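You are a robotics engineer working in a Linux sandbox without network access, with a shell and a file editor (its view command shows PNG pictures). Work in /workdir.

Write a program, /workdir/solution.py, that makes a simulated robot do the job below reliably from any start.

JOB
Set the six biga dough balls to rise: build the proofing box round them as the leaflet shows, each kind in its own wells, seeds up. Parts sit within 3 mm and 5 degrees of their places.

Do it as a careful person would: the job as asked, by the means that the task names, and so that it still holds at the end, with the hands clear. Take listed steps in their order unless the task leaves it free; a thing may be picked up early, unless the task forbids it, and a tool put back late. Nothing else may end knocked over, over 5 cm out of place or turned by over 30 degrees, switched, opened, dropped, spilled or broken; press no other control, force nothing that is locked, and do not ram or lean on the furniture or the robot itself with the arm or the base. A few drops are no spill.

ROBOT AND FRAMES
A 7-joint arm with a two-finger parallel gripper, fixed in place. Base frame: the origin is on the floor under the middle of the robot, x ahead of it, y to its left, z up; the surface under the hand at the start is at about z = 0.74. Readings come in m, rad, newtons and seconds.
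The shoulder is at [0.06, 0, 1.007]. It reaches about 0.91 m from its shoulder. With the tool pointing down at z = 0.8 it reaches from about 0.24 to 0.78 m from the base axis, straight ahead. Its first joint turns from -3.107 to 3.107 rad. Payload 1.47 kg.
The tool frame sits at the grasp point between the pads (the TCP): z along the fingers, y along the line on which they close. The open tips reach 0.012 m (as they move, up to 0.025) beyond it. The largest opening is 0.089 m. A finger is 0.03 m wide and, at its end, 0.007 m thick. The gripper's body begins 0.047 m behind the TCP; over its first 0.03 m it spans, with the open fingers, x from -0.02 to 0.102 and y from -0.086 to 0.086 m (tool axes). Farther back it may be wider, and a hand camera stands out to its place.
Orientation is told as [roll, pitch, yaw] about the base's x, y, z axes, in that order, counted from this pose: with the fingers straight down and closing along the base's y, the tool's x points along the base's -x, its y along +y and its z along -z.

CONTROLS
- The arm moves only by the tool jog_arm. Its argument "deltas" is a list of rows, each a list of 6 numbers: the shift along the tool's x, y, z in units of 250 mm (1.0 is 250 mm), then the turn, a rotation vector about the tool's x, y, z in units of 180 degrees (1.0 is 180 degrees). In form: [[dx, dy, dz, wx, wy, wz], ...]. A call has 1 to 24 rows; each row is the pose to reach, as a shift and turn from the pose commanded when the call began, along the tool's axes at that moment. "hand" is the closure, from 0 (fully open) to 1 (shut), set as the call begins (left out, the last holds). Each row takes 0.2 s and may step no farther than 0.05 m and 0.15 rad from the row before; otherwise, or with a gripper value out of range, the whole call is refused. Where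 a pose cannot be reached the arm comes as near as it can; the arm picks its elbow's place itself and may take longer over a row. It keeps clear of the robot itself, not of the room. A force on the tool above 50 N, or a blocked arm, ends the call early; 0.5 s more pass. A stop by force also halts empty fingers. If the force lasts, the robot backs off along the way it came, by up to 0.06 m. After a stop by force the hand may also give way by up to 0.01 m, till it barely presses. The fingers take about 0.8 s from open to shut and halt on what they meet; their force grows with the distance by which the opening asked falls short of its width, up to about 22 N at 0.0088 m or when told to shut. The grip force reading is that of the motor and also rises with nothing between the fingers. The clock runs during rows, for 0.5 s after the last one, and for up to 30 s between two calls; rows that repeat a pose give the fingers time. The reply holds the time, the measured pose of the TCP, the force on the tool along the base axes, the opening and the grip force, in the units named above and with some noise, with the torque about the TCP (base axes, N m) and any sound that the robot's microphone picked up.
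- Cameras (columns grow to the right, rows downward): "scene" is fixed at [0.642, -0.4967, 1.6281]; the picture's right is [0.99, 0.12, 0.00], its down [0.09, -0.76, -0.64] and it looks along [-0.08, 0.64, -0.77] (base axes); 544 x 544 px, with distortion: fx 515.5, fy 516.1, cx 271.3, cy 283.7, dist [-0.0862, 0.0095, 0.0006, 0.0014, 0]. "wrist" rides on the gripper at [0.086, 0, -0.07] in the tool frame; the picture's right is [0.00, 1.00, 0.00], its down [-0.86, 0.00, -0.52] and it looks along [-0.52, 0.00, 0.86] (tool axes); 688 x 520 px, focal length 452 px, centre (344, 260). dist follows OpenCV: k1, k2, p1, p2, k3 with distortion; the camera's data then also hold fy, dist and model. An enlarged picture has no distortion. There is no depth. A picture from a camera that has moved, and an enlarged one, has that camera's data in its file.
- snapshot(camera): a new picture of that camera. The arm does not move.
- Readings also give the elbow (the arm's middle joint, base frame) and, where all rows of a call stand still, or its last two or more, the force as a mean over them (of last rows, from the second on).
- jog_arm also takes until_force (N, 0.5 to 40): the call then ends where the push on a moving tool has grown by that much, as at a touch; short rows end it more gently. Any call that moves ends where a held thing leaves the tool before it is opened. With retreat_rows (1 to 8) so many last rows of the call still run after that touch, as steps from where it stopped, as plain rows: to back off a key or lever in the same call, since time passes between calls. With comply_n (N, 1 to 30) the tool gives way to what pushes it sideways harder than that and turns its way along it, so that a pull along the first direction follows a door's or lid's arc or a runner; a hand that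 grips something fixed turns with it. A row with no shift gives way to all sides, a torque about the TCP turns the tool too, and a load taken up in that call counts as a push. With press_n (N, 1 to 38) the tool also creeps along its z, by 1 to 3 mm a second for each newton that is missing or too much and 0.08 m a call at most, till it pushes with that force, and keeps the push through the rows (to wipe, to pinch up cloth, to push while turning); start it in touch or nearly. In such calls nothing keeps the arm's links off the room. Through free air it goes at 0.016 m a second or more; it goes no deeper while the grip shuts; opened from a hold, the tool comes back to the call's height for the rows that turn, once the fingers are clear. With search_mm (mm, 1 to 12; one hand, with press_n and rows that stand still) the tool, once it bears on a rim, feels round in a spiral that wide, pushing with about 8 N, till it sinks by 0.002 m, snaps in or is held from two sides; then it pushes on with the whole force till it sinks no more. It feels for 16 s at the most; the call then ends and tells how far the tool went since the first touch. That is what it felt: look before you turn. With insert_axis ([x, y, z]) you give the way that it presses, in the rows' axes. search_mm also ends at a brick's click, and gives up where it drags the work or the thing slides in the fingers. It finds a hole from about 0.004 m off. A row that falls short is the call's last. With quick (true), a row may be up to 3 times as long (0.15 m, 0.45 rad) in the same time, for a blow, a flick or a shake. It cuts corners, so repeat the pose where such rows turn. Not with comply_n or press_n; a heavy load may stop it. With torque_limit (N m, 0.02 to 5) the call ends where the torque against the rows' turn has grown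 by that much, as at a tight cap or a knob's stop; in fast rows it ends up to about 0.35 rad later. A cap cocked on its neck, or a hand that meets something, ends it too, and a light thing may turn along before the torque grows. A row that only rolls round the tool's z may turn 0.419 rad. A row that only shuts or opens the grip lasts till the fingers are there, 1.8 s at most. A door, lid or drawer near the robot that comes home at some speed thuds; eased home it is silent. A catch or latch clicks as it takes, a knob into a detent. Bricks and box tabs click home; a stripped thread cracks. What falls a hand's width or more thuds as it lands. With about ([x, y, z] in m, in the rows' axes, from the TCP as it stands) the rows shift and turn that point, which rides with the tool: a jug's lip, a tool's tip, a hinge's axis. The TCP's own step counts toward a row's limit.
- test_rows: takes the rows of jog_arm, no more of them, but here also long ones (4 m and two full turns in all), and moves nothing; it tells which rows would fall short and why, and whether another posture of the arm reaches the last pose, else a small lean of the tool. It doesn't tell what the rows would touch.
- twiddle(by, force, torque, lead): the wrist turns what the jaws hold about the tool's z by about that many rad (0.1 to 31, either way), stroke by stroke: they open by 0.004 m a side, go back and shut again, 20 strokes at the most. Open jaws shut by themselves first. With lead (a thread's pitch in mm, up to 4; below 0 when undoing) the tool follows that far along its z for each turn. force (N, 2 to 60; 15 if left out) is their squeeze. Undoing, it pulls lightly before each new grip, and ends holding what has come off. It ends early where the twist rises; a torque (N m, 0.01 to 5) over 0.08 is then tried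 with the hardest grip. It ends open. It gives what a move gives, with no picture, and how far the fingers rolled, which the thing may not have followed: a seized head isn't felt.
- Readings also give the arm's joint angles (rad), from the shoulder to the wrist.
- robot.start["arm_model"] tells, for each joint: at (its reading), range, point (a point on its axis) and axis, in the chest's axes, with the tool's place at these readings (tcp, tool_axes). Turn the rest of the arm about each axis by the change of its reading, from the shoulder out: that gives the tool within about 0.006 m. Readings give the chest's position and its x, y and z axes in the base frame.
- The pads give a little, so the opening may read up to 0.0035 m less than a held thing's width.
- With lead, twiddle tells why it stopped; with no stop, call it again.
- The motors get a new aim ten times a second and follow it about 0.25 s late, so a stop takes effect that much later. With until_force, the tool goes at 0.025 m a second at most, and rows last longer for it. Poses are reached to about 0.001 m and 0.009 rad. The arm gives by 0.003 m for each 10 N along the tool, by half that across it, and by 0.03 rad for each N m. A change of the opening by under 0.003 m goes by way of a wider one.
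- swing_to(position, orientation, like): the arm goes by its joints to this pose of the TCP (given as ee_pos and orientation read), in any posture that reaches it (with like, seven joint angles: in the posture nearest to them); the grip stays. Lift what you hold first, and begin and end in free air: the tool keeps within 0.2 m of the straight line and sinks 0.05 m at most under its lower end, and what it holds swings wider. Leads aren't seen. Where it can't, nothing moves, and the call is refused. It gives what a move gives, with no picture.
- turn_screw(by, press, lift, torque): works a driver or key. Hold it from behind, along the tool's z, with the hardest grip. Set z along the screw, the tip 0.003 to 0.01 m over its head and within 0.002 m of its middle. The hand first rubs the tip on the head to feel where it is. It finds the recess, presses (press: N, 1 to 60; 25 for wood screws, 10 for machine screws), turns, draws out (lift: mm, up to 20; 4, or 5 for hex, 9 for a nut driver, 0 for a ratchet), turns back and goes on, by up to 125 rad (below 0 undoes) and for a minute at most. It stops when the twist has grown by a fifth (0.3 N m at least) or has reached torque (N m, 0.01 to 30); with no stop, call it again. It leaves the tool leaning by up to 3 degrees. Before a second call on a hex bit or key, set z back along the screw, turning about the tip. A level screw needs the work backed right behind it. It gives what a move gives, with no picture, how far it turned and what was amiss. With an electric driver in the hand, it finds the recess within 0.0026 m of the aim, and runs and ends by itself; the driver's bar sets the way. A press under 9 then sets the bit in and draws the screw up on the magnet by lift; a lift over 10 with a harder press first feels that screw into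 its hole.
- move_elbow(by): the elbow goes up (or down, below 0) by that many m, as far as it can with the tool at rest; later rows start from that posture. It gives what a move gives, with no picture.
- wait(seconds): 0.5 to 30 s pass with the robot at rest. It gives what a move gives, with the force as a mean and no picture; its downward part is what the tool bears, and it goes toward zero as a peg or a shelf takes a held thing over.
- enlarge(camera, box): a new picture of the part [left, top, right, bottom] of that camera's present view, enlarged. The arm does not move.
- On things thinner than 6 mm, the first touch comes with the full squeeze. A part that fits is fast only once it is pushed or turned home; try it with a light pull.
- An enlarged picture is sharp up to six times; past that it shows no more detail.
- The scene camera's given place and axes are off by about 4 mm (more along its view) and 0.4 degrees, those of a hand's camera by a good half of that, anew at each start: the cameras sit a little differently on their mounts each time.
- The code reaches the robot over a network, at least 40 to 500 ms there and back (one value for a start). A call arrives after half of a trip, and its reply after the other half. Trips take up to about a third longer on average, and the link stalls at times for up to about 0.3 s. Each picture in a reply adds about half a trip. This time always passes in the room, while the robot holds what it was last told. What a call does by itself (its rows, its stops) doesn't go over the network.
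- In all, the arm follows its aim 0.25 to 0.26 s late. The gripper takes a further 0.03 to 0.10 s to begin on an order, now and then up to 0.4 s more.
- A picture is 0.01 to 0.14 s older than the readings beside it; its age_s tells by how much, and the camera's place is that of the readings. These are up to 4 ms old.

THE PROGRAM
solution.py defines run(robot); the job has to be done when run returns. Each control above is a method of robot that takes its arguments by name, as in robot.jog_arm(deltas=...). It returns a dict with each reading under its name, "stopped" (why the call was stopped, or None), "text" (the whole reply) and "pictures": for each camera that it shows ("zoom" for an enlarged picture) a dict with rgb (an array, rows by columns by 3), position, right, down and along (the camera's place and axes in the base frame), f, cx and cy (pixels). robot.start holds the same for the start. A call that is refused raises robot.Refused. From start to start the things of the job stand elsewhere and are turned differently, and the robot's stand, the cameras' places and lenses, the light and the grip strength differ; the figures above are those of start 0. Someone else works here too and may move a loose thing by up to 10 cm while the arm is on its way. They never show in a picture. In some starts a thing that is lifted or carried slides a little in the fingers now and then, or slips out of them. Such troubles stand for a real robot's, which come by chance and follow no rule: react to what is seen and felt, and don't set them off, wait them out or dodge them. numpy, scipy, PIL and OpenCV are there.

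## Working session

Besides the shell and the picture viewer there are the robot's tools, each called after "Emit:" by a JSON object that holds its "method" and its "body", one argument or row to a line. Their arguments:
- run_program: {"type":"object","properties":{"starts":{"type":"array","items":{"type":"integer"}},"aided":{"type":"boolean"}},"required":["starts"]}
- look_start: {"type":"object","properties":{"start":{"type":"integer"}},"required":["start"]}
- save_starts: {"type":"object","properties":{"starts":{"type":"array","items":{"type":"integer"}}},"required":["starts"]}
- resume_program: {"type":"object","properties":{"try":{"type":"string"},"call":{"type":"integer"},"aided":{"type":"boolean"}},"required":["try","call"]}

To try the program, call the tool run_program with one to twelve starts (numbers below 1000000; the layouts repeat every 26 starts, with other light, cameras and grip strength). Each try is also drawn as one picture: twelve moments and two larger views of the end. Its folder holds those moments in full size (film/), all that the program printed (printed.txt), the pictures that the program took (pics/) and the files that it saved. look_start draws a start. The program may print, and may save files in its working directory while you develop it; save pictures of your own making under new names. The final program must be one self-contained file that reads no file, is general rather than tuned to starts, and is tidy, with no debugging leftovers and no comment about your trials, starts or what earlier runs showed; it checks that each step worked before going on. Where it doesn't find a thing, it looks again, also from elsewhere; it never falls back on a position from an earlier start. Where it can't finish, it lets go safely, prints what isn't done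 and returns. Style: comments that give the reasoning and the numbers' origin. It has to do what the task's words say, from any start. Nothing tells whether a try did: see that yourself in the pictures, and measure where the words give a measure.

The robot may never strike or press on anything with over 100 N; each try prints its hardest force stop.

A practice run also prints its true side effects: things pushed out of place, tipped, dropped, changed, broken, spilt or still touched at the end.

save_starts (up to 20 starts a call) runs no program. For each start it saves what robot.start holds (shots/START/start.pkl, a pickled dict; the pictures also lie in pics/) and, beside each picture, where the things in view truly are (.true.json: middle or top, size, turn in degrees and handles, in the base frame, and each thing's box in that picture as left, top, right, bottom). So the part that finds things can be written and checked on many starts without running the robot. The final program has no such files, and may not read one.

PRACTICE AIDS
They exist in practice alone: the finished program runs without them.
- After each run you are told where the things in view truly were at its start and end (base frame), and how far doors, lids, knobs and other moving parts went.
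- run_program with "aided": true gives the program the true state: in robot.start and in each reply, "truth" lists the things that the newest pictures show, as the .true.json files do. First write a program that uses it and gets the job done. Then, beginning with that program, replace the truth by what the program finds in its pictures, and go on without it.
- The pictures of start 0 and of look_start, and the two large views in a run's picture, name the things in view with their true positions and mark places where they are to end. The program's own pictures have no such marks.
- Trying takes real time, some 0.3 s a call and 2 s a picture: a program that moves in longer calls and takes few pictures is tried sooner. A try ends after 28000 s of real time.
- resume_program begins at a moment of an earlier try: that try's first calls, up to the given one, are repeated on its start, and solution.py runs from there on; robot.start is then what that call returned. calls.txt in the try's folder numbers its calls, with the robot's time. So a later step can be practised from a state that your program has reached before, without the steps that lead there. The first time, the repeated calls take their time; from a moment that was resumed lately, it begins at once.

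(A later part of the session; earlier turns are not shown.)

```bash
cd /workdir; cat dev/src/30_shapes.py dev/src/40_parts.py
```

```text
# --------------------------------------------------------------------------------------
# Shapes
# --------------------------------------------------------------------------------------

def along(a, b, spacing):
    """Evenly spaced points between a and b, half a space in from the ends."""
    count = max(int(round(np.linalg.norm(b - a) / spacing)), 1)
    return a + ((np.arange(count) + 0.5) / count)[:, None] * (b - a)


class Solid:
    """A convex body, with points along its edges from which its outline is chosen."""

    def __init__(self, corners):
        self.corners = np.asarray(corners, float)
        hull = ConvexHull(self.corners)
        self.faces = self.corners[hull.simplices]
        self.planes = np.unique(hull.equations.round(7), axis=0)
        self.middle = self.corners.mean(0)
        self.radius = np.linalg.norm(self.corners - self.middle, axis=1).max()
        rows = []
        for face, neighbours in enumerate(hull.neighbors):
            for k, other in enumerate(neighbours):
                n1, n2 = hull.equations[[face, other], :3]
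                if other > face and n1 @ n2 < 0.99999:
                    a, b = np.delete(self.faces[face], k, axis=0)
                    rows += [(p, unit(b - a), n1, n2) for p in along(a, b, 1.5 * MM)]
        self.edges = np.array(rows)

    def outline(self, eye):
        """Rows of (point, tangent, outward direction) on the outline seen from eye."""
        point, tangent, n1, n2 = self.edges.transpose(1, 0, 2)
        sight = eye - point
        rim = (np.sum(n1 * sight, 1) > 0) != (np.sum(n2 * sight, 1) > 0)
        return np.stack([point, tangent, n1 + n2], 1)[rim]

    def entry(self, eye, points):
        """Where the rays from eye to the points enter: 1 at the point, inf for a miss."""
        rays, result = points - eye, np.full(len(points), np.inf)
        near = np.linalg.norm(np.cross(unit(rays), self.middle - eye), axis=1) < self.radius
        height = self.planes[:, :3] @ eye + self.planes[:, 3]
        rate = rays[near] @ self.planes[:, :3].T
        t = -height / np.where(np.abs(rate) < 1e-12, 1e-12, rate)
        enter = np.where(rate <= -1e-12, t, 0).max(1)
        leave = np.where(rate > -1e-12, t, np.inf).min(1)
        result[near] = np.where(enter < leave, enter, np.inf)
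        return result

    def surface(self, spacing):
        """Points all over the surface."""
        points = []
        for a, b, c in self.faces:
            n = int(max(np.linalg.norm([b - a, c - a, c - b], axis=1)) / spacing) + 1
            i, j = np.triu_indices(n + 1)
            points.append(a + np.outer(i / n, b - a) + np.outer(1 - j / n, c - a))
        points = np.vstack(points)
        return points[np.unique((points / spacing).round(), axis=0, return_index=True)[1]]


def block(x, y, z, bevel=0.0):
    """A box from three (low, high) pairs in mm."""
    corners = np.array(list(itertools.product(x, y, z)), float)
    inward = bevel * np.sign(corners.mean(0) - corners)
    return Solid(np.vstack([corners + inward * (1 - axis) for axis in np.eye(3)]) * MM)


def lathe(profile, sides=32, x=0.0, y=0.0):
    """A round body from (radius, height) pairs in mm."""
    return Solid(np.array([(*p, z) for r, z in profile for p in circle(r, x, y, sides)]) * MM)


def marked(corners, z, sign=1, closed=True):
    """Edge points of a level polygon (mm). With sign 1 the polygon's left side, its inside
    when it runs anticlockwise, is the brighter one."""
    corners = np.array([(x, y, z) for x, y in corners]) * MM
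    ends = np.roll(corners, -1, 0) if closed else corners[1:]
    return np.array([(p, unit(b - a), sign * np.cross(unit(b - a), UP))
                     for a, b in zip(corners, ends) for p in along(a, b, 1.5 * MM)])


def rectangle(x, y):
    (x0, x1), (y0, y1) = sorted(x), sorted(y)
    return [(x0, y0), (x1, y0), (x1, y1), (x0, y1)]


def circle(radius, x=0.0, y=0.0, sides=48):
    angles = np.arange(sides) * 2 * np.pi / sides
    return np.c_[x + radius * np.cos(angles), y + radius * np.sin(angles)]


class Shape:
    """What a part looks like and how much room it takes.

    solids give its outline; marks are further edges on it; colour is the mix of R, G and B
    that is higher on the part than beside it (None: any change of colour is an edge)."""

    def __init__(self, solids, colour, marks=(), outlined=True, bulk=(), rough=0.2, spacing=3):
        self.solids, self.outlined, self.rough = solids, outlined, rough * MM
        self.colour = None if colour is None else np.array(colour, np.float32)
        self.marks = np.vstack(marks) if len(marks) else np.zeros((0, 3, 3))
        self.cloud = np.vstack([s.surface(spacing * MM) for s in [*solids, *bulk]])
        self.box = np.array([self.cloud.min(0), self.cloud.max(0)])
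        self.corners = np.array(list(itertools.product(*self.box.T)))

    def entry(self, eye, points):
        return np.min([s.entry(eye, points) for s in self.solids], axis=0)

    def edges(self, eye):
        """The edges that can be seen from eye (given in the part's own frame)."""
        rows = self.marks
        if self.outlined:
            outline = np.vstack([s.outline(eye) for s in self.solids])
            point, tangent, outward = outline.transpose(1, 0, 2)
            side = unit(np.cross(tangent, point - eye))
            side *= np.sign(np.sum(side * outward, 1))[:, None]
            # An outline counts only where the part does not go on beside it.
            alone = np.isinf(np.minimum(self.entry(eye, point + 0.3 * MM * side),
                                        self.entry(eye, point + 1.5 * MM * side)))
            rows = np.vstack([rows, np.stack([point, tangent, side], 1)[alone]])
        reach = np.linalg.norm(rows[:, 0] - eye, axis=1)
        return rows[(1 - self.entry(eye, rows[:, 0])) * reach < 1.0 * MM]


# Sizes in mm, measured on the parts with the hand's camera. Each part's origin is the
# middle of its underside, with x along its length.
CORNERS = ((1, 1), (-1, 1), (-1, -1), (1, -1))
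PLATE_TOP, POST_TOP = 20.0, 118.0


def mirrored(x, y):
    """A rectangle of the first quadrant, repeated in all four."""
    return [(sx * np.array(x), sy * np.array(y)) for sx, sy in CORNERS]


def make_base():
    """Plate and posts. Each post has two slots between thin lips."""
    tops = (mirrored((109.5, 123), (79.5, 93))
            + mirrored((102.5, 109.5), (79.5, 82.3)) + mirrored((102.5, 109.5), (88.7, 93))
            + mirrored((109.5, 112.3), (72.5, 79.5)) + mirrored((118.7, 123), (72.5, 79.5)))
    solids = [block((-123, 123), (-93, 93), (0, PLATE_TOP), 1.3)]
    solids += [block(x, y, (PLATE_TOP, POST_TOP)) for x, y in tops]
    rim = [(102.5, 93), (102.5, 88.7), (109.5, 88.7), (109.5, 82.3), (102.5, 82.3),
           (102.5, 79.5), (109.5, 79.5), (109.5, 72.5), (112.3, 72.5), (112.3, 79.5),
           (118.7, 79.5), (118.7, 72.5), (123, 72.5), (123, 93)]
    marks = [marked(np.array(rim) * (sx, sy), POST_TOP, sx * sy) for sx, sy in CORNERS]
    seat = [(84.5, 38.5), (101, 38.5), (101, 61.5), (84.5, 61.5), (84.5, 57.7), (97, 57.7),
            (97, 42.3), (84.5, 42.3)]
    corner = [(61, 12), (65, 12), (65, 32), (45, 32), (45, 28), (61, 28)]
    for (rim, top), (sx, sy) in itertools.product(((seat, 29.7), (corner, 25.7)), CORNERS):
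        marks.append(marked(np.array(rim) * (sx, sy), top, sx * sy))
    marks.append(marked(rectangle((-123.2, 123.2), (-93.2, 93.2)), PLATE_TOP - 1.3))
    return Shape(solids, (0.5, 0, 0.5), marks, outlined=False)


def make_pan():
    """A floor, a thin wall, and a ring round each well. The metal mirrors the room, so only
    the flat tops of wall and rings, which are always bright, are used as edges."""
    solids = [block((-101, 101), (-71, 71), (0, 3))]
    for s in (1, -1):
        solids += [block((-100, 100), (s * 71, s * 73), (0, 23.7)),
                   block((s * 101, s * 103), (-70, 70), (0, 23.7))]
    marks = []
    for out, sign in ((2.1, 1), (-0.1, -1)):
        for s in (1, -1):
            marks += [marked(s * np.array([(88, 71 + out), (-88, 71 + out)]), 23.7, sign, False),
                      marked(s * np.array([(101 + out, -58), (101 + out, 58)]), 23.7, sign, False)]
    for x, y in itertools.product((-WELL_X, 0, WELL_X), (-WELL_Y, WELL_Y)):
        solids.append(lathe([(28, 3), (28, 8.4)], 12, x, y))
        marks += [marked(circle(27.9, x, y), 8.4), marked(circle(25.9, x, y), 8.4, -1)]
    return Shape(solids, GREY, marks, outlined=False)


def make_pane(length):
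    """The blue frame; the glass in it can hardly be seen."""
    x, y = length / 2, (-2.5, 2.5)
    return Shape([block((-x, x), y, (0, 11)), block((-x, x), y, (87, 98)),
                  block((-x, 11 - x), y, (0, 98)), block((x - 11, x), y, (0, 98))], BLUE)


def make_lid():
    """The blue frame and the knob. A lip 9 mm deep under the frame drops into the box."""
    bars = [block((-123, 123), (s * 73, s * 93), (9, 13.7)) for s in (1, -1)]
    bars += [block((s * 103, s * 123), (-93, 93), (9, 13.7)) for s in (1, -1)]
    return Shape(bars, BLUE, bulk=[block((-109, 109), (-79, 79), (0, 13)),
                                   lathe([(17.2, 13), (17.2, KNOB_TOP)])])


WELL_X, WELL_Y, WELL_FLOOR, KNOB_TOP = 64.2, 33.0, 3.0, 37.0
GREY, BLUE = (0.33, 0.33, 0.33), (-1, 0, 1)
BASE, PAN, LID = make_base(), make_pan(), make_lid()
LONG_PANE, SHORT_PANE = make_pane(217), make_pane(157)
TILE = Shape([block((-60, 60), (-27, 27), (0, 17), 0.9)], (1, -1, 0), rough=0.3)
RAIL = Shape([block((-96, 96), (-7, 7), (0, 20), 0.6)], (1, 0, -1))
BALL = Shape([lathe([(16.5, 0), (21.8, 4), (24.2, 9), (24.8, 14), (24, 20), (20.8, 27),
                     (15.3, 32.5), (8, 35.7), (1, 36.5)])], None, rough=0.6)
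THERMOMETER = Shape([lathe([(2.5, 0), (2.5, 58)], 12), lathe([(21, 58), (21, 71)])], None,
                    [marked(circle(19), 71.5)])
BLOCK = Shape([block((-24, 24), (-24, 24), (0, 65))], (1, -1, 0))
BOARD = Shape([block((-120, 120), (-77.5, 77.5), (0, 12))], (1, -1, 0))
LEAFLET = Shape([Solid(np.array([(x, y, z) for x in (-210, 210)
                                 for y, z in ((-96, 0), (38, 265), (96, 0))]) * MM)],
                (1, -1, 1), spacing=8)
```

```bash
cd /workdir; cat dev/src/50_vision.py dev/src/60_kinds.py
```

```text
# --------------------------------------------------------------------------------------
# Pictures, and fitting shapes to them
# --------------------------------------------------------------------------------------

def hand_boxes(gap):
    """The hand as (low corner, high corner) boxes in the tool frame, in m."""
    g, tip = gap / 2 / MM, tip_depth(gap) / MM
    spread = 52 + 34 * gap / FULL_GAP
    boxes = []
    for s in (1, -1):
        boxes += [((-16, 16), (s * g, s * (g + 7.5)), (tip - 41, tip)),             # pad
                  ((-9, 9), (s * g, s * (g + 14.5)), (tip - 41, tip - 8.5)),        # its back
                  ((-14, 14), (s * g, s * (g + 19)), (tip - 56, tip - 40)),         # knuckle
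                  ((-10, 10), (s * g, s * (g + 36)), (-60, tip - 52))]              # link
    boxes += [((-10, 10), (-spread, spread), (-95, tip - 59)),                      # outer links
              ((-28, 28), (-53, 53), (-100, -47)), ((-42, 42), (-55, 55), (-290, -100)),
              ((28, 112), (-15, 15), (-128, -66)),                                  # camera
              ((-56, -28), (-18, 18), (-124, -83))]                                 # rear box
    return np.sort(np.array(boxes, float), axis=2).transpose(0, 2, 1) * MM


class Lens:
    """The correction from a camera's reported pose to its true one."""

    def __init__(self):
        self.fix = np.eye(4)


class View:
    """One picture, with the camera's pose and the hand's at that moment."""

    def __init__(self, reading, camera, lens):
        picture = reading["pictures"][camera]
        self.lens, self.tool, self.gap = lens, tool_pose(reading), reading["finger_gap"]
        self.rgb = cv2.GaussianBlur(picture["rgb"].astype(np.float32), (0, 0), 0.6)
        axes = np.column_stack([picture["right"], picture["down"], picture["along"]])
        self.reported = pose(picture["position"], Rotation.from_matrix(axes).as_matrix())
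        self.focal = np.array([picture["f"], picture.get("fy", picture["f"])])
        self.centre = np.array([picture["cx"], picture["cy"]]) - 0.5
        self.size = np.array(self.rgb.shape[1::-1])
        self.load = []                      # (shape, pose) of what the hand holds
        self.free = np.ones(self.rgb.shape[:2], np.uint8)
        for low, high in hand_boxes(self.gap)[:8]:
            corners = list(itertools.product(*zip(low - 1.5 * MM, high + 1.5 * MM)))
            pixels, depth = self.project(apply(self.tool, corners))
            if depth.min() > 0:
                cv2.fillConvexPoly(self.free, cv2.convexHull(pixels.astype(np.int32)), 0)

    @property
    def camera(self):
        return self.reported @ self.lens.fix

    @property
    def eye(self):
        return self.camera[:3, 3]

    def project(self, points):
        local = apply(inverse(self.camera), points)
        depth = local[..., 2]
        return self.centre + self.focal * local[..., :2] / np.maximum(depth, 1e-3)[..., None], depth

    def on_level(self, pixels, z):
        """The points at height z that the pixels show."""
        flat = (np.asarray(pixels, float) - self.centre) / self.focal
        rays = np.concatenate([flat, np.ones_like(flat[..., :1])], -1) @ self.camera[:3, :3].T
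        return self.eye + rays * ((z - self.eye[2]) / rays[..., 2:])

    def shows(self, points, border=3):
        """Which points lie in the picture and not behind a finger."""
        pixels, depth = self.project(points)
        good = (depth > 0.02) & ((pixels > border) & (pixels < self.size - 1 - border)).all(-1)
        u, v = pixels[good].round().astype(int).T
        good[good] = self.free[v, u] > 0
        return good


def sample(image, pixels):
    pixels = pixels.astype(np.float32)
    return cv2.remap(image, pixels[..., 0], pixels[..., 1], cv2.INTER_LINEAR,
                     borderMode=cv2.BORDER_REPLICATE)


def visible_edges(view, shape, where, hiding):
    """The shape's edge points that the view shows; hiding lists (shape, pose) in the way."""
    rows = shape.edges(apply(inverse(where), view.eye))
    rows = rows[view.shows(apply(where, rows[:, 0]))]
    rows = rows[::len(rows) // 700 + 1]
    for other, place in [*hiding, *view.load]:
        if len(rows):
            back = inverse(place)
            rows = rows[other.entry(apply(back, view.eye), apply(back @ where, rows[:, 0])) > 0.995]
    return rows


def find_edges(view, shape, where, rows, window):
    """Looks across each expected edge, within window pixels, for the steepest step.

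    Returns the pixels found, the outward normals and the steps' strengths (0 for none)."""
    points = apply(where, rows[:, 0])
    pixels = view.project(points)[0]
    tangent, outward = (view.project(points + 1e-4 * rows[:, k] @ where[:3, :3].T)[0] - pixels
                        for k in (1, 2))
    tangent = unit(tangent)
    normal = tangent[:, ::-1] * (1, -1)
    normal *= np.where(np.sum(normal * outward, 1) < 0, -1, 1)[:, None]
    offsets = np.arange(-window - 1, window + 1.01, 0.5)
    across = pixels[:, None] + offsets[:, None] * normal[:, None]
    profile = sum(sample(view.rgb, across + k * tangent[:, None]) for k in (-1.2, 0, 1.2)) / 3
    fall = profile[:, :-2] - profile[:, 2:]
    fall = np.linalg.norm(fall, axis=2) if shape.colour is None else fall @ shape.colour
    left, middle, right = fall[:, :-2], fall[:, 1:-1], fall[:, 2:]
    offsets = offsets[2:-2]
    peaks = np.where((middle >= left) & (middle > right), np.maximum(middle, 0), 0)
    best = np.argmax(peaks * np.exp(-0.7 * (offsets / window) ** 2), axis=1)
    index = np.arange(len(rows)), best
    bend = np.minimum(left[index] - 2 * middle[index] + right[index], -1e-6)
    found = offsets[best] + 0.5 * np.clip(0.5 * (left[index] - right[index]) / bend, -0.5, 0.5)
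    return pixels + found[:, None] * normal, normal, peaks[index]


FLAT = np.array([1, 1, 0, 0, 0, 1.0])     # a thing on a level surface shifts and turns only
WEAKEST_EDGE = 2.5                        # grey levels per pixel; the grain stays below it


class Fit:
    """A pose fitted to pictures. support is the share of the expected edges that was found
    within a pixel or so of its place, count how many edge points were in view."""

    def __init__(self, where, support, count):
        self.where, self.support, self.count = where, support, count


def fit(shape, where, views, slack, reach, hiding=(), frame=None, lens_slack=(0,) * 6):
    """Moves a shape until its edges lie on those in the views, first looking reach (m) far.

    slack holds how far it may be from the first guess, as three shifts (m) and three turns
    (rad) along the axes of frame; a 0 holds that direction. With lens_slack the camera's
    mounting is fitted too."""
    frame = pose(where[:3, 3]) if frame is None else frame
    slack = np.r_[slack, lens_slack]
    free, lens = slack > 0, views[0].lens
    first, first_fix, state = where, lens.fix, np.zeros(12)
    for number, share in enumerate((1, 0.7, 0.45, 0.25, 0, 0)):
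        if number % 2 == 0:
            edges = [visible_edges(view, shape, where, hiding) for view in views]
        matches, strength, window = [], [], []
        for view, rows in zip(views, edges):
            if len(rows):
                # Errors count in pixels, or in the shape's own roughness where that is more.
                scale = view.focal[0] / np.median(view.project(apply(where, rows[:, 0]))[1])
                least = max(1.0, shape.rough * scale)
                wide = max(share * reach * scale, 2 * least)
                pixels, normal, step = find_edges(view, shape, where, rows, wide)
                matches.append((view, rows[:, 0], pixels, normal / least))
                strength, window = np.r_[strength, step], np.r_[window, [wide / least] * len(rows)]
        if not matches:
            lens.fix = first_fix
            return Fit(first, 0.0, 0)
        weight = (strength > WEAKEST_EDGE) * np.minimum(strength / (np.median(strength) + 1), 1)
        for cut in (window, window * 0.7, np.maximum(window * 0.5, 1.2)):
            errors, jacobians = [], []
            for view, local, pixels, normal in matches:
                points = apply(where, local)
                seen = apply(inverse(view.camera), points)
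                errors.append(np.sum(normal * (pixels - view.project(points)[0]), 1))
                pull = normal * view.focal / seen[:, 2:]
                pull = np.c_[pull, -np.sum(pull * seen[:, :2], 1) / seen[:, 2]]
                in_frame = pull @ view.camera[:3, :3].T @ frame[:3, :3]
                lever = apply(inverse(frame), points) - state[:3]
                jacobians.append(np.c_[in_frame, np.cross(lever, in_frame),
                                       -pull, -np.cross(seen, pull)])
            error, jacobian = np.concatenate(errors), np.vstack(jacobians)[:, free]
            # Neighbouring edge points share their errors, so each counts for little.
            w = 0.3 * weight * np.maximum(1 - (error / cut) ** 2, 0) ** 2
            prior = 1 / slack[free] ** 2
            state[free] += np.linalg.solve(jacobian.T @ (w[:, None] * jacobian) + np.diag(prior),
                                           jacobian.T @ (w * error) - prior * state[free])
            where = frame @ pose(state[:3], turn(state[3:6])) @ inverse(frame) @ first
            lens.fix = first_fix @ pose(state[6:9], turn(state[9:]))
    return Fit(where, np.mean((np.abs(error) < 1.2) & (weight > 0)), len(error))


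# --------------------------------------------------------------------------------------
# Kinds of things, and how each is held
# --------------------------------------------------------------------------------------

class Grip:
    """A way to hold a part: the tool's pose in the part's frame, and the width held.

    The pads' middle line runs through point, and the tips end that far beyond it (mm)."""

    def __init__(self, point, beyond, width, yaw, pitch=0, cost=0.0):
        axes = tool_axes(yaw * DEG, pitch * DEG)
        self.width, self.cost = width * MM, cost
        depth = beyond * MM - tip_depth(self.width)
        self.tool = pose(np.array(point) * MM + depth * axes[:, 2], axes)


def end_grips(offset, heights, width):
    """Grips across a long part, so far from its middle that the camera sees one end."""
    return [Grip((-s * offset, 0, z), 0, width, 90 - 90 * s, cost=0.1 * (z - heights[0]))
            for s in (1, -1) for z in heights]


class Kind:
    def __init__(self, name, shape, grips=(), turns=2, entry=0, squeeze=20, height=0,
                 rest_slack=(8, 8, 1, 2, 2, 80), hand_slack=(4, 0.7, 3, 8, 60, 8)):
        self.name, self.shape, self.grips = name, shape, grips
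        self.turns = [level(0, 0, 0, 2 * np.pi * k / turns) for k in range(turns)]
        self.entry, self.squeeze, self.height = entry * MM, squeeze * MM, height * MM
        self.rest_slack, self.hand_slack = np.array(rest_slack) * MM, np.array(hand_slack) * MM


class Thing:
    def __init__(self, kind, where):
        self.kind, self.where, self.seat = kind, where, None

    @property
    def cloud(self):
        return apply(self.where, self.kind.shape.cloud)


def ball_kind(name):
    grips = [Grip((0, 0, 16), 3, 48, yaw, pitch)
             for yaw in range(0, 360, 15) for pitch in (0, 12, 24, 36, -12, -24)]
    return Kind(name, BALL, grips, turns=24, squeeze=6,
                rest_slack=(8, 8, 8, 0, 0, 0), hand_slack=(4, 1, 3, 0, 0, 0))


def pane_kind(name, shape, offset):
    return Kind(name, shape, end_grips(offset, [80], 5), entry=98, height=8,
                rest_slack=(8, 8, 1, 20, 4, 80))


K_BASE = Kind("proofing box base", BASE)
K_TILE = Kind("terracotta warming tile", TILE, end_grips(0, [5, 8], 54), entry=6)
K_RAIL = Kind("wooden rail", RAIL, end_grips(24, [8, 10, 12], 14), entry=10)
K_PAN = Kind("roll pan", PAN, [Grip((x, s * 72, 11), 0, 2, yaw, cost=abs(x) / 30)
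                               for x in (0, -25, 25) for s in (1, -1) for yaw in (0, 180)],
             hand_slack=(4, 1.5, 3, 60, 40, 15))
FLOURED, POPPY, FLAX = (ball_kind(f"{name} dough ball")
                        for name in ("floured", "poppy seed", "flax seed"))
K_LONG = pane_kind("long side pane", LONG_PANE, 36)
K_SHORT = pane_kind("short side pane", SHORT_PANE, 6)
K_LID = Kind("proofing box lid", LID, [Grip((0, 0, 20), 0, 34.4, yaw, cost=0.3 * (yaw % 180 == 0))
                                       for yaw in range(0, 360, 90)],
             entry=9, hand_slack=(4, 1, 3, 20, 60, 60))
K_THERMOMETER = Kind("dial thermometer", THERMOMETER,
                     [Grip((0, 0, 65), 7, 42, yaw, -lean) for yaw in range(0, 360, 15)
                      for lean in (0, 15, 27, 36, 45, 60, 75, 90, 105)],
                     turns=24, entry=58, rest_slack=(8, 8, 4, 150, 150, 150),
                     hand_slack=(4, 1, 4, 40, 150, 40))
K_BLOCK = Kind("thermometer block", BLOCK)
K_BOARD = Kind("floured board", BOARD)
K_LEAFLET = Kind("leaflet", LEAFLET)
```

```bash
cd /workdir; cat dev/src/70_cell.py dev/src/80_skills.py
```

```text
# --------------------------------------------------------------------------------------
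# Getting about without touching anything
# --------------------------------------------------------------------------------------

CAMERA_AT = np.array([0.086, 0, -0.07])    # the hand's camera in the tool frame
CAMERA_LEAN = 31.1 * DEG                   # between its line of sight and the fingers
OVERHEAD = 15 * MM                         # room kept over the tallest part on the way


def looking_at(target, reach, yaw, pitch=CAMERA_LEAN):
    """The tool's pose that puts target in the middle of the picture."""
    axes = tool_axes(yaw, pitch)
    sight = axes @ np.array([-np.sin(CAMERA_LEAN), 0, np.cos(CAMERA_LEAN)])
    return pose(np.asarray(target) - reach * sight - axes @ CAMERA_AT, axes)


def backed(tool, by):
    return shifted(tool, -by * tool[:3, 2])


def box_corners(boxes):
    pick = np.array(list(itertools.product((0, 1), repeat=3)))
    return boxes[:, pick, (0, 1, 2)].reshape(-1, 3)


def box_distance(points, boxes):
    """The least distance between any point and any box."""
    outside = np.maximum(boxes[:, :1] - points, points - boxes[:, 1:])
    return np.sqrt(np.square(np.maximum(outside, 0)).sum(2).min(initial=1.0))


class Cell:
    """The arm, its camera, and what is known to stand on the table."""

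    def __init__(self, robot):
        self.robot, self.arm, self.lens = robot, Arm(robot), Lens()
        self.things = []
        self.held = self.in_hand = None     # the thing held, and its pose in the tool frame

    def picture(self):
        return View({**self.arm.reading, **self.robot.snapshot(camera="wrist")}, "wrist", self.lens)

    def others(self, thing):
        return [t for t in self.things if t is not thing and t is not self.held]

    def obstacles(self, besides=None, near=None):
        cloud = np.vstack([np.zeros((0, 3))] + [t.cloud for t in self.others(besides)])
        return cloud if near is None else cloud[np.hypot(*(cloud - near[:3, 3]).T[:2]) < 0.35]

    def room(self, tool, gap, cloud, laden=False):
        """How far the hand, and what it holds if laden, is from the table and the cloud."""
        boxes = hand_boxes(gap)
        corners = apply(tool, box_corners(boxes))
        near = ((cloud > corners.min(0) - 0.03) & (cloud < corners.max(0) + 0.03)).all(1)
        least = min(corners[:, 2].min() - TABLE,
                    box_distance(apply(inverse(tool), cloud[near]), boxes))
        if laden and self.held:
            local = apply(inverse(tool @ self.in_hand), cloud)
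            least = min(least, box_distance(local, self.held.kind.shape.box[None]))
        return least

    def ceiling(self):
        """The height above which there is nothing but the leaflet."""
        tops = [apply(t.where, t.kind.shape.corners)[:, 2].max() for t in self.things
                if t.kind is not K_LEAFLET and t is not self.held]
        return max(tops + [TABLE + POST_TOP * MM]) + OVERHEAD

    def aloft(self, tool, gap):
        """The pose from which the hand can travel: over a load, or back along the fingers."""
        corners = box_corners(hand_boxes(gap))
        if self.held:
            corners = np.vstack([corners, apply(self.in_hand, self.held.kind.shape.corners)])
        short = max(self.ceiling() - apply(tool, corners)[:, 2].min(), 0)
        return raised(tool, short) if self.held else backed(tool, short / -tool[2, 2])

    def leg(self, start, goal):
        """Poses on the way from start to goal: straight with a load, else by the joints."""
        first, last = self.arm.posture(start), self.arm.posture(goal)
        if last is None:
            return None
        first = self.arm.joints if first is None else first
        shares = np.linspace(0, 1, int(np.abs(last - first).max() / 0.15) + 6)[1:-1]
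        poses = [self.arm.forward(first + s * (last - first))[0] for s in shares]
        if self.held:
            for s, p in zip(shares, poses):
                p[:3, 3] = start[:3, 3] + s * (goal[:3, 3] - start[:3, 3])
        return poses

    def rise(self):
        up = self.aloft(self.arm.aim, self.arm.gap)
        if distance(up, self.arm.aim) > 2 * MM:
            self.arm.move(up, step=0.025)

    def travel(self, goal):
        """Goes to a pose aloft: directly, or by a point higher up and nearer to the robot."""
        self.rise()
        start, cloud = self.arm.aim, self.obstacles()
        (a, _), (b, _) = self.arm.bearing(start[:3, 3]), self.arm.bearing(goal[:3, 3])
        routes = [[goal]] + [[raised(start, up), raised(goal, up), goal] for up in (0.03, 0.07)]
        for radius, up, p in itertools.product((0.45, 0.36), (0.04, 0.12), (goal, start)):
            z = max(start[2, 3], goal[2, 3]) + up
            via = pose(self.arm.pivots[0] * (1, 1, 0) + turn(UP * (a + b) / 2) @ (radius, 0, z),
                       tool_axes(yaw_of(p)))
            routes.append([via, goal])
        for route in routes:
            legs = [self.leg(*ends) for ends in zip([start] + route, route)]
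            if all(leg is not None and all(self.room(p, self.arm.gap, cloud, True) > 10 * MM
                                           for p in leg) for leg in legs):
                for p in route:
                    if self.held:
                        self.arm.move(p, spin=self.arm.spin_to(p))
                    else:
                        self.arm.swing(p)
                return
        raise Trouble("no free way for the hand")

    def look_at(self, target, reach, heading=None, pitch=CAMERA_LEAN):
        """Takes a picture of target, as nearly from the wanted side and slant as there is room."""
        heading = yaw_of(self.arm.aim) if heading is None else heading
        cloud = self.obstacles()
        changes = sorted(itertools.product(np.arange(-8, 8) * np.pi / 8, np.arange(-3, 2) * 0.25),
                         key=lambda c: abs(c[0]) + 3 * abs(c[1]))
        for turned, tipped in changes:
            tool = looking_at(target, reach, heading + turned, pitch + tipped)
            tool = raised(tool, self.aloft(tool, FULL_GAP)[2, 3] - tool[2, 3])
            if self.arm.posture(tool) is not None and self.room(tool, FULL_GAP, cloud) > 25 * MM:
                self.travel(tool)
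                self.arm.move(tool, hand=0.0)
                return self.picture()
        raise Trouble("no place to look from")


# --------------------------------------------------------------------------------------
# Taking and setting down
# --------------------------------------------------------------------------------------

APPROACH_PLAY = 10 * MM     # the fingers come down this much wider than the part
RELEASE_PLAY = 4 * MM       # and leave this much wider, as there is little room in the box


def lean_of(tool):
    return np.arccos(np.clip(-tool[2, 2], -1, 1))


class Builder(Cell):
    def effort(self, tool, gap, cloud, limit):
        """How awkward it is to bring the hand to this pose; inf where it is over limit."""
        lean = lean_of(tool)
        least = 4 * MM / max(limit - 3 * lean ** 2, 1e-6)       # the room that limit asks for
        least = max(least, 1.0 * MM)
        if lean > 52 * DEG or least > 12 * MM:
            return np.inf
        top = backed(tool, max(self.ceiling() + 0.03 - tool[2, 3], 0) / np.cos(lean))
        room = 12 * MM
        for share in (0, 0.15, 0.4, 0.7, 1):
            room = min(room, self.room(backed(tool, share * distance(tool, top)), gap, cloud))
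            if room < least:
                return np.inf
        if any(self.arm.posture(p) is None for p in (tool, top, at_height(tool, top[2, 3]))):
            return np.inf
        return 4 * MM / room + 3 * lean ** 2

    def best_place(self, thing, in_hand, width, places, limit=99):
        """Of the places, with all the turns that leave the part the same, the easiest."""
        best, chosen = limit, None
        for place in places:
            cloud = self.obstacles(thing, place)
            for turned in thing.kind.turns:
                tool = place @ turned @ inverse(in_hand)
                cost = self.effort(tool, width + RELEASE_PLAY, cloud, best - 0.01)
                if cost < best:
                    best, chosen = cost, place @ turned
        return best, chosen

    def choose_grip(self, thing, places):
        """The grip that is easiest for both taking and setting down, or None."""
        cloud, placing, best, chosen = self.obstacles(thing, thing.where), {}, 99, None
        for grip in sorted(thing.kind.grips, key=lambda g: lean_of(thing.where @ g.tool)):
            # Grips that differ only by a turn that leaves the part the same set it down alike.
            alike = min(tuple((t @ grip.tool).round(4).flat) for t in thing.kind.turns)
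            limit = best - grip.cost - placing.get(alike, 0.33) - 0.01
            cost = self.effort(thing.where @ grip.tool, grip.width + APPROACH_PLAY, cloud, limit)
            if cost < limit:
                if alike not in placing:
                    placing[alike] = self.best_place(thing, inverse(grip.tool), grip.width,
                                                     places, best)[0]
                if grip.cost + cost + placing[alike] < best:
                    best, chosen = grip.cost + cost + placing[alike], grip
        return chosen

    def in_the_way(self, thing):
        return [(t.kind.shape, t.where) for t in self.others(thing)]

    def refit(self, thing, views, reach=6 * MM):
        kind = thing.kind
        frame = level(*thing.where[:3, 3], yaw_of(thing.where))
        found = fit(kind.shape, thing.where, views, kind.rest_slack, reach,
                    self.in_the_way(thing), frame)
        if found.support < 0.4:
            raise Trouble(f"the {kind.name} is not where it was")
        thing.where = found.where

    def take(self, thing, grip):
        arm, gap = self.arm, grip.width + APPROACH_PLAY
        self.rise()
        arm.set_gap(gap)
        self.travel(self.aloft(backed(thing.where @ grip.tool, 0.06), gap))
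        arm.move(arm.aim)
        views = [self.picture()]
        self.refit(thing, views)
        arm.move(backed(thing.where @ grip.tool, 0.04), step=0.025)
        views.append(self.picture())
        self.refit(thing, views, 3 * MM)
        arm.settle(backed(thing.where @ grip.tool, 0.04), (0, 0, 0.05))
        if arm.jog(arm.line(backed(arm.aim, -0.04), step=4 * MM), until_force=4):
            raise Trouble(f"the fingers met something beside the {thing.kind.name}")
        arm.set_gap(grip.width - thing.kind.squeeze)
        if not grip.width - 4.5 * MM < arm.gap < grip.width + 3 * MM:
            raise Trouble(f"the fingers shut to {arm.gap / MM:.1f} mm on the {thing.kind.name}")
        self.held, self.grip = thing, grip
        self.in_hand = inverse(arm.tool) @ thing.where
        arm.move(raised(arm.aim, 0.03), step=0.01)

    def see_load(self):
        """Takes a picture and measures in it how the part sits in the fingers."""
        view, kind = self.picture(), self.held.kind
        found = fit(kind.shape, view.tool @ self.in_hand, [view], kind.hand_slack, 3 * MM,
                    frame=view.tool)
        if found.support < 0.3:
            raise Trouble(f"the {kind.name} is not seen in the hand")
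        self.in_hand, view.load = inverse(view.tool) @ found.where, [(kind.shape, found.where)]
        return view

    def see_host(self, host, views):
        """Where the thing that takes the load lies in these pictures. The arm's own errors,
        a millimetre or so, then drop out of the load's place relative to it."""
        found = fit(host.kind.shape, host.where, views, (1 * MM, 1 * MM, 0, 0, 0, 0.003), 3 * MM,
                    self.in_the_way(host))
        return found.where

    def height_over(self, place):
        return (self.arm.tool @ self.in_hand)[2, 3] - place[2, 3]

    def sink(self, depth, step):
        """Goes straight down until the load touches; returns whether it did."""
        count = max(int(np.ceil(depth / step)), 1)
        return bool(self.arm.jog([raised(self.arm.aim, -depth * (k + 1) / count)
                                  for k in range(count)], until_force=3))

    def lower_in(self, place, entry):
        """Lowers the load from just over the seat's rim; returns whether it got home."""
        arm, free = self.arm, self.arm.feel()
        if entry > 0:
            rim = raised(arm.aim, entry - self.height_over(place))
            for sweep in range(3):
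                touched = self.sink(arm.aim[2, 3] - rim[2, 3] + 3 * MM, 1 * MM)
                push = arm.feel() - free
                note("entry", touched, push, push[3:] @ place[:3, 1], (self.height_over(place) - entry) / MM)
                if not touched and push[2] < 1.5 and abs(push[3:] @ place[:3, 1]) < 0.1:
                    break
                if sweep == 2:
                    return False
                # Caught on the rim: lean on it lightly and sweep across the slot.
                size = (1 + 0.5 * sweep) * MM
                arm.jog([shifted(rim, place[:3, :3] @ (x * size, y * size, -1.5 * MM))
                         for x in (0, 1, -1) for y in (0, 1, 2, 1, 0, -1, -2, -1)]
                        + [raised(rim, -1.5 * MM)])
        fast = self.height_over(place) - 6 * MM
        if not (fast > 0 and self.sink(fast, 5 * MM)):
            self.sink(self.height_over(place) + 3 * MM, 1 * MM)
        note("left", self.height_over(place) / MM)
        return self.height_over(place) < 3 * MM

    def set_down(self, host, seat, entry):
        arm, thing = self.arm, self.held
        place = self.best_place(thing, self.in_hand, self.grip.width, [host.where @ seat])[1]
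        if place is None:
            raise Trouble(f"the {thing.kind.name} cannot be set down as it is held")
        seat = inverse(host.where) @ place
        self.travel(self.aloft(place @ inverse(self.in_hand), arm.gap))
        from_above = self.see_load()
        place = self.see_host(host, [from_above]) @ seat
        for attempt in range(4):
            arm.move(raised(place, entry + 5 * MM) @ inverse(self.in_hand), step=0.02)
            place = self.see_host(host, [from_above, self.see_load()]) @ seat
            arm.settle(raised(place, entry + 5 * MM) @ inverse(self.in_hand), self.in_hand[:3, 3])
            start = arm.aim
            if self.lower_in(place, entry):
                break
            arm.move(start, step=0.02)
        else:
            raise Trouble(f"the {thing.kind.name} does not go in")
        arm.set_gap(self.grip.width + RELEASE_PLAY)
        thing.where, self.held = place, None
        self.rise()
```

```bash
cd /workdir; cat dev/x_debug.py dev/x_aided.py dev/build.py dev/rl.py dev/t12.py
```

```text
import pickle, time, traceback
LOG = []
def note(*a):
    def f(x):
        if isinstance(x, (np.ndarray, list, tuple)):
            try: return np.array2string(np.asarray(x, float), precision=2, suppress_small=True, separator=',').replace(' ', '')
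            except Exception: return str(x)
        if isinstance(x, float): return '%.4g' % x
        return str(x)
    with open('log.txt', 'a') as o: o.write(' '.join(f(x) for x in a) + '\n')
SHAPES = {id(v): k for k, v in list(globals().items()) if isinstance(v, Shape)}
_fit = fit
def fit(shape, where, views, slack, *a, **k):
    r = _fit(shape, where, views, slack, *a, **k)
    fr = k.get('frame', a[2] if len(a) > 2 else None)
    fr = where if fr is None else fr
    d = inverse(fr) @ r.where @ inverse(where) @ fr
    if not QUIET:
        note('  fit', SHAPES.get(id(shape)), [getattr(v, 'n', -1) for v in views], 'd', d[:3, 3] / MM, turn_vector(d) / MM, 'sup %.2f n %d' % (r.support, r.count), 'at', r.where[:3, 3] / MM, '%.2f' % (yaw_of(r.where) / DEG))
        LOG.append(('fit', SHAPES.get(id(shape)), where, r.where, [getattr(v, 'n', -1) for v in views], views[0].lens.fix.copy(), r.support, fr, slack))
    return r
QUIET = False
class Spy:
    def __init__(s, robot):
        s.r, s.n, s.start, s.Refused, s.truth = robot, 0, robot.start, robot.Refused, {}
        s.keep(robot.start)
    def keep(s, r):
        for t in r.get('truth', []): s.truth[(t['name'], tuple(np.round(t['centre'], 2)))] = t
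    def __getattr__(s, name):
        def call(**k):
            s.n += 1
            r = getattr(s.r, name)(**k); s.keep(r); s.last = r
            if name in ('snapshot', 'enlarge'): note('#%d' % s.n, name, k)
            else:
                o = {a: b for a, b in k.items() if a not in ('deltas', 'like', 'position', 'orientation')}
                extra = [l for l in r['text'].split('\n') if any(w in l.lower() for w in ('sound', 'heard', 'short', 'left the', 'thud', 'click'))]
                note('#%d' % s.n, '%.1f' % r['clock'], name, len(k.get('deltas', [])), o or '', np.array(r['ee_pos']) / MM, 'F', r['force'], r['moment'], 'gap %.1f/%.0fN' % (r['finger_gap'] / MM, r['gripper_force']), 'q3 %.2f' % r['joint angles'][2], (r['stopped'] or '')[:70], *extra)
            return r
        return call
_picture = Cell.picture
def picture(self, *a, **k):
    v = _picture(self, *a, **k); v.n = self.robot.n; v.truth = self.robot.last.get('truth')
    LOG.append(('view', v.n, v.tool, v.gap, v.truth))
    return v
Cell.picture = picture
def dump():
    pickle.dump(LOG, open('log.pkl', 'wb'))
def table_arc(reading, radius):
    view = View(reading, "scene", Lens())
    r, g, b = view.rgb.transpose(2, 0, 1) + 1
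    green = ((g > 1.1 * r) & (g > 1.1 * b)).astype(np.uint8)
    green = cv2.morphologyEx(green, cv2.MORPH_OPEN, np.ones((7, 7), np.uint8))
    points = view.on_level(np.argwhere(green)[:, ::-1], TABLE)[:, :2]
    points = points[np.hypot(*points.T) < 1.3]
    hull = ConvexHull(points).equations
    angles = np.arange(-150, 150) * DEG
    arc = radius * np.c_[np.cos(angles), np.sin(angles)]
    inside = (arc @ hull[:, :2].T + hull[:, 2]).max(1) < 0
    return angles[inside].min(), angles[inside].max()
KINDS = {v.name: v for v in list(globals().values()) if isinstance(v, Kind)}
def run(robot):
    robot = Spy(robot)
    try: job(robot)
    except Exception: print(traceback.format_exc()[-900:])
    dump()
def job(robot):
    global QUIET
    c = Builder(robot); arm = c.arm
    a0, a1 = table_arc(robot.start, 0.62)
    a0 += 0.3; a1 -= 0.3
    views = []
    for a in np.linspace(a0, a1, int(np.ceil((a1 - a0) / 0.6)) + 1):
        views.append(c.look_at([0.66 * np.cos(a), 0.66 * np.sin(a), TABLE], 0.56, a + np.pi))
    for a in np.linspace(a1 - .15, a0 + .15, 3):
        views.append(c.look_at([0.45 * np.cos(a), 0.45 * np.sin(a), TABLE], 0.5, a + np.pi))
    for t in robot.truth.values():
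        if t['name'] not in KINDS: continue
        k = KINDS[t['name']]
        w = level(*t['centre'][:2], t['centre'][2] - t['size'][2] / 2, t['yaw'] * DEG)
        if k is K_THERMOMETER:
            QUIET = True; fs = []
            for a in np.arange(0, 360, 15) * DEG:
                R = turn(UP * a) @ turn((0, t['tilt'] * DEG, 0))
                fs.append(fit(THERMOMETER, pose(np.array(t['centre']) - R[:, 2] * .036, R), views, [.003, .003, .002, .05, .05, .15], .006))
            w = max(fs, key=lambda f: f.support).where; QUIET = False
        c.things.append(Thing(k, w))
    note([t.kind.name for t in c.things])
    c.base = base = [t for t in c.things if t.kind is K_BASE][0]
    p = base.where[:3, 3] + UP * 0.05; az = arm.bearing(p)[0]
    vs = [c.look_at(p, 0.33, az + np.pi + d, CAMERA_LEAN - s * DEG) for d, s in ((-2.2, 15), (-1, 35), (0, 0), (1, 35), (2.2, 15))]
    for reach in (.008, .003):
        base.where = fit(BASE, base.where, vs + views, [.01, .01, .002, 0, 0, .05], reach, lens_slack=[.003] * 3 + [.006] * 3).where
    LOG.append(('lens', c.lens.fix))
    S = lambda x, y, z, yaw=0: level(x * MM, y * MM, z * MM, yaw * DEG)
    seats = [(K_TILE, K_BASE, S(0, 0, 20)), (K_RAIL, K_BASE, S(0, 50, 20)), (K_RAIL, K_BASE, S(0, -50, 20)), (K_PAN, K_BASE, S(0, 0, 40)),
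             (FLOURED, K_PAN, S(0, 33, 3)), (FLOURED, K_PAN, S(0, -33, 3)), (POPPY, K_PAN, S(64.2, 33, 3)), (POPPY, K_PAN, S(-64.2, -33, 3)),
             (FLAX, K_PAN, S(-64.2, 33, 3)), (FLAX, K_PAN, S(64.2, -33, 3)), (K_LONG, K_BASE, S(0, 85.5, 20)), (K_LONG, K_BASE, S(0, -85.5, 20)),
             (K_SHORT, K_BASE, S(115.5, 0, 20, 90)), (K_SHORT, K_BASE, S(-115.5, 0, 20, 90)), (K_LID, K_BASE, S(0, 0, 109)), (K_THERMOMETER, K_LID, S(0, 0, -21))]
    for k, hk, seat in seats:
        host = [t for t in c.things if t.kind is hk][0]; place = host.where @ seat
        t0 = time.time()
        note('=====', k.name)
        for t in [t for t in c.things if t.kind is k and t.seat is None]:
            g = c.choose_grip(t, [place])
            if g: break
        else:
            print('no grip', k.name); continue
        note('plan %.1f s' % (time.time() - t0), g.tool[:3, 3] / MM, yaw_of(g.tool) / DEG, tilt_of(g.tool) / DEG)
        try:
            c.take(t, g); c.set_down(host, seat, k.entry); t.seat = seat
            c.refit(t, [c.picture()])
        except Trouble as e:
            print(k.name, e); note('TROUBLE', e)
            if c.held or t.seat is None: return
import glob,sys
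def build(extra=(),out='/workdir/solution.py',skip=()):
    fs=[f for f in sorted(glob.glob('/workdir/dev/src/*.py')) if not any(s in f for s in skip)]
    open(out,'w').write(''.join(open(f).read() for f in fs+list(extra)).rstrip('\n')+'\n')
if __name__=='__main__':
    build(sys.argv[1:]); build((),'/workdir/dev/S.py')
import pickle,numpy as np,json,glob,os
from dl import *
from S import *
np.set_printoptions(suppress=True,linewidth=200,precision=2)
class Run:
    def __init__(s,d):
        d=glob.glob('runs/'+d+'*')[0] if not os.path.exists(d) else d
        s.dir=d; s.log=pickle.load(open(d+'/log.pkl','rb'))
        s.V=[e for e in s.log if e[0]=='view']; s.fits=[e for e in s.log if e[0]=='fit']
        fs=sorted(glob.glob(d+'/pics/*.png'),key=lambda f:int(os.path.basename(f).split('_')[0]))[2:]
        s.file={e[1]:f for e,f in zip(s.V,fs)}; s.e={e[1]:e for e in s.V}
        s.lens=Lens(); L=[e[1] for e in s.log if e[0]=='lens']
        if L: s.lens.fix=L[-1]
    def view(s,n,lens=None):
        e=s.e[n]; p=load(s.file[n]); T=e[2]
        v=View({'pictures':{'w':p},'ee_pos':T[:3,3],'orientation':Rot.from_matrix(T[:3,:3]@FINGERS_DOWN).as_euler('xyz'),'finger_gap':e[3]},'w',lens or s.lens)
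        v.raw=p['rgb']; v.n=n; v.truth=e[4]; return v
    def fitsof(s,n): return [(getattr(S,e[1]),e[3]) for e in s.fits if e[4] and e[4][-1]==n and e[1]]
    def show(s,ns,cols=3,scale=.75,out='v/a.png'):
        ims=[]
        for n in ns:
            I=Image.fromarray(draw(s.view(n),s.fitsof(n))); ImageDraw.Draw(I).text((3,3),'#%d'%n,fill='red'); ims.append(np.array(I))
        mont(ims,out,cols,scale)
if __name__=='__main__':
    import sys
    r=Run(sys.argv[1]); r.show([int(a) for a in sys.argv[4:]],int(sys.argv[2]),float(sys.argv[3]))
from rl import *
import sys
r=Run(sys.argv[1])
for n in map(int,sys.argv[3:]):
    for t in r.e[n][4]:
        if any(k in t['name'] for k in sys.argv[2].split(',')): print(n,t['name'],t['centre'],t['yaw'],t['tilt'],t['foot_top_z'])
```

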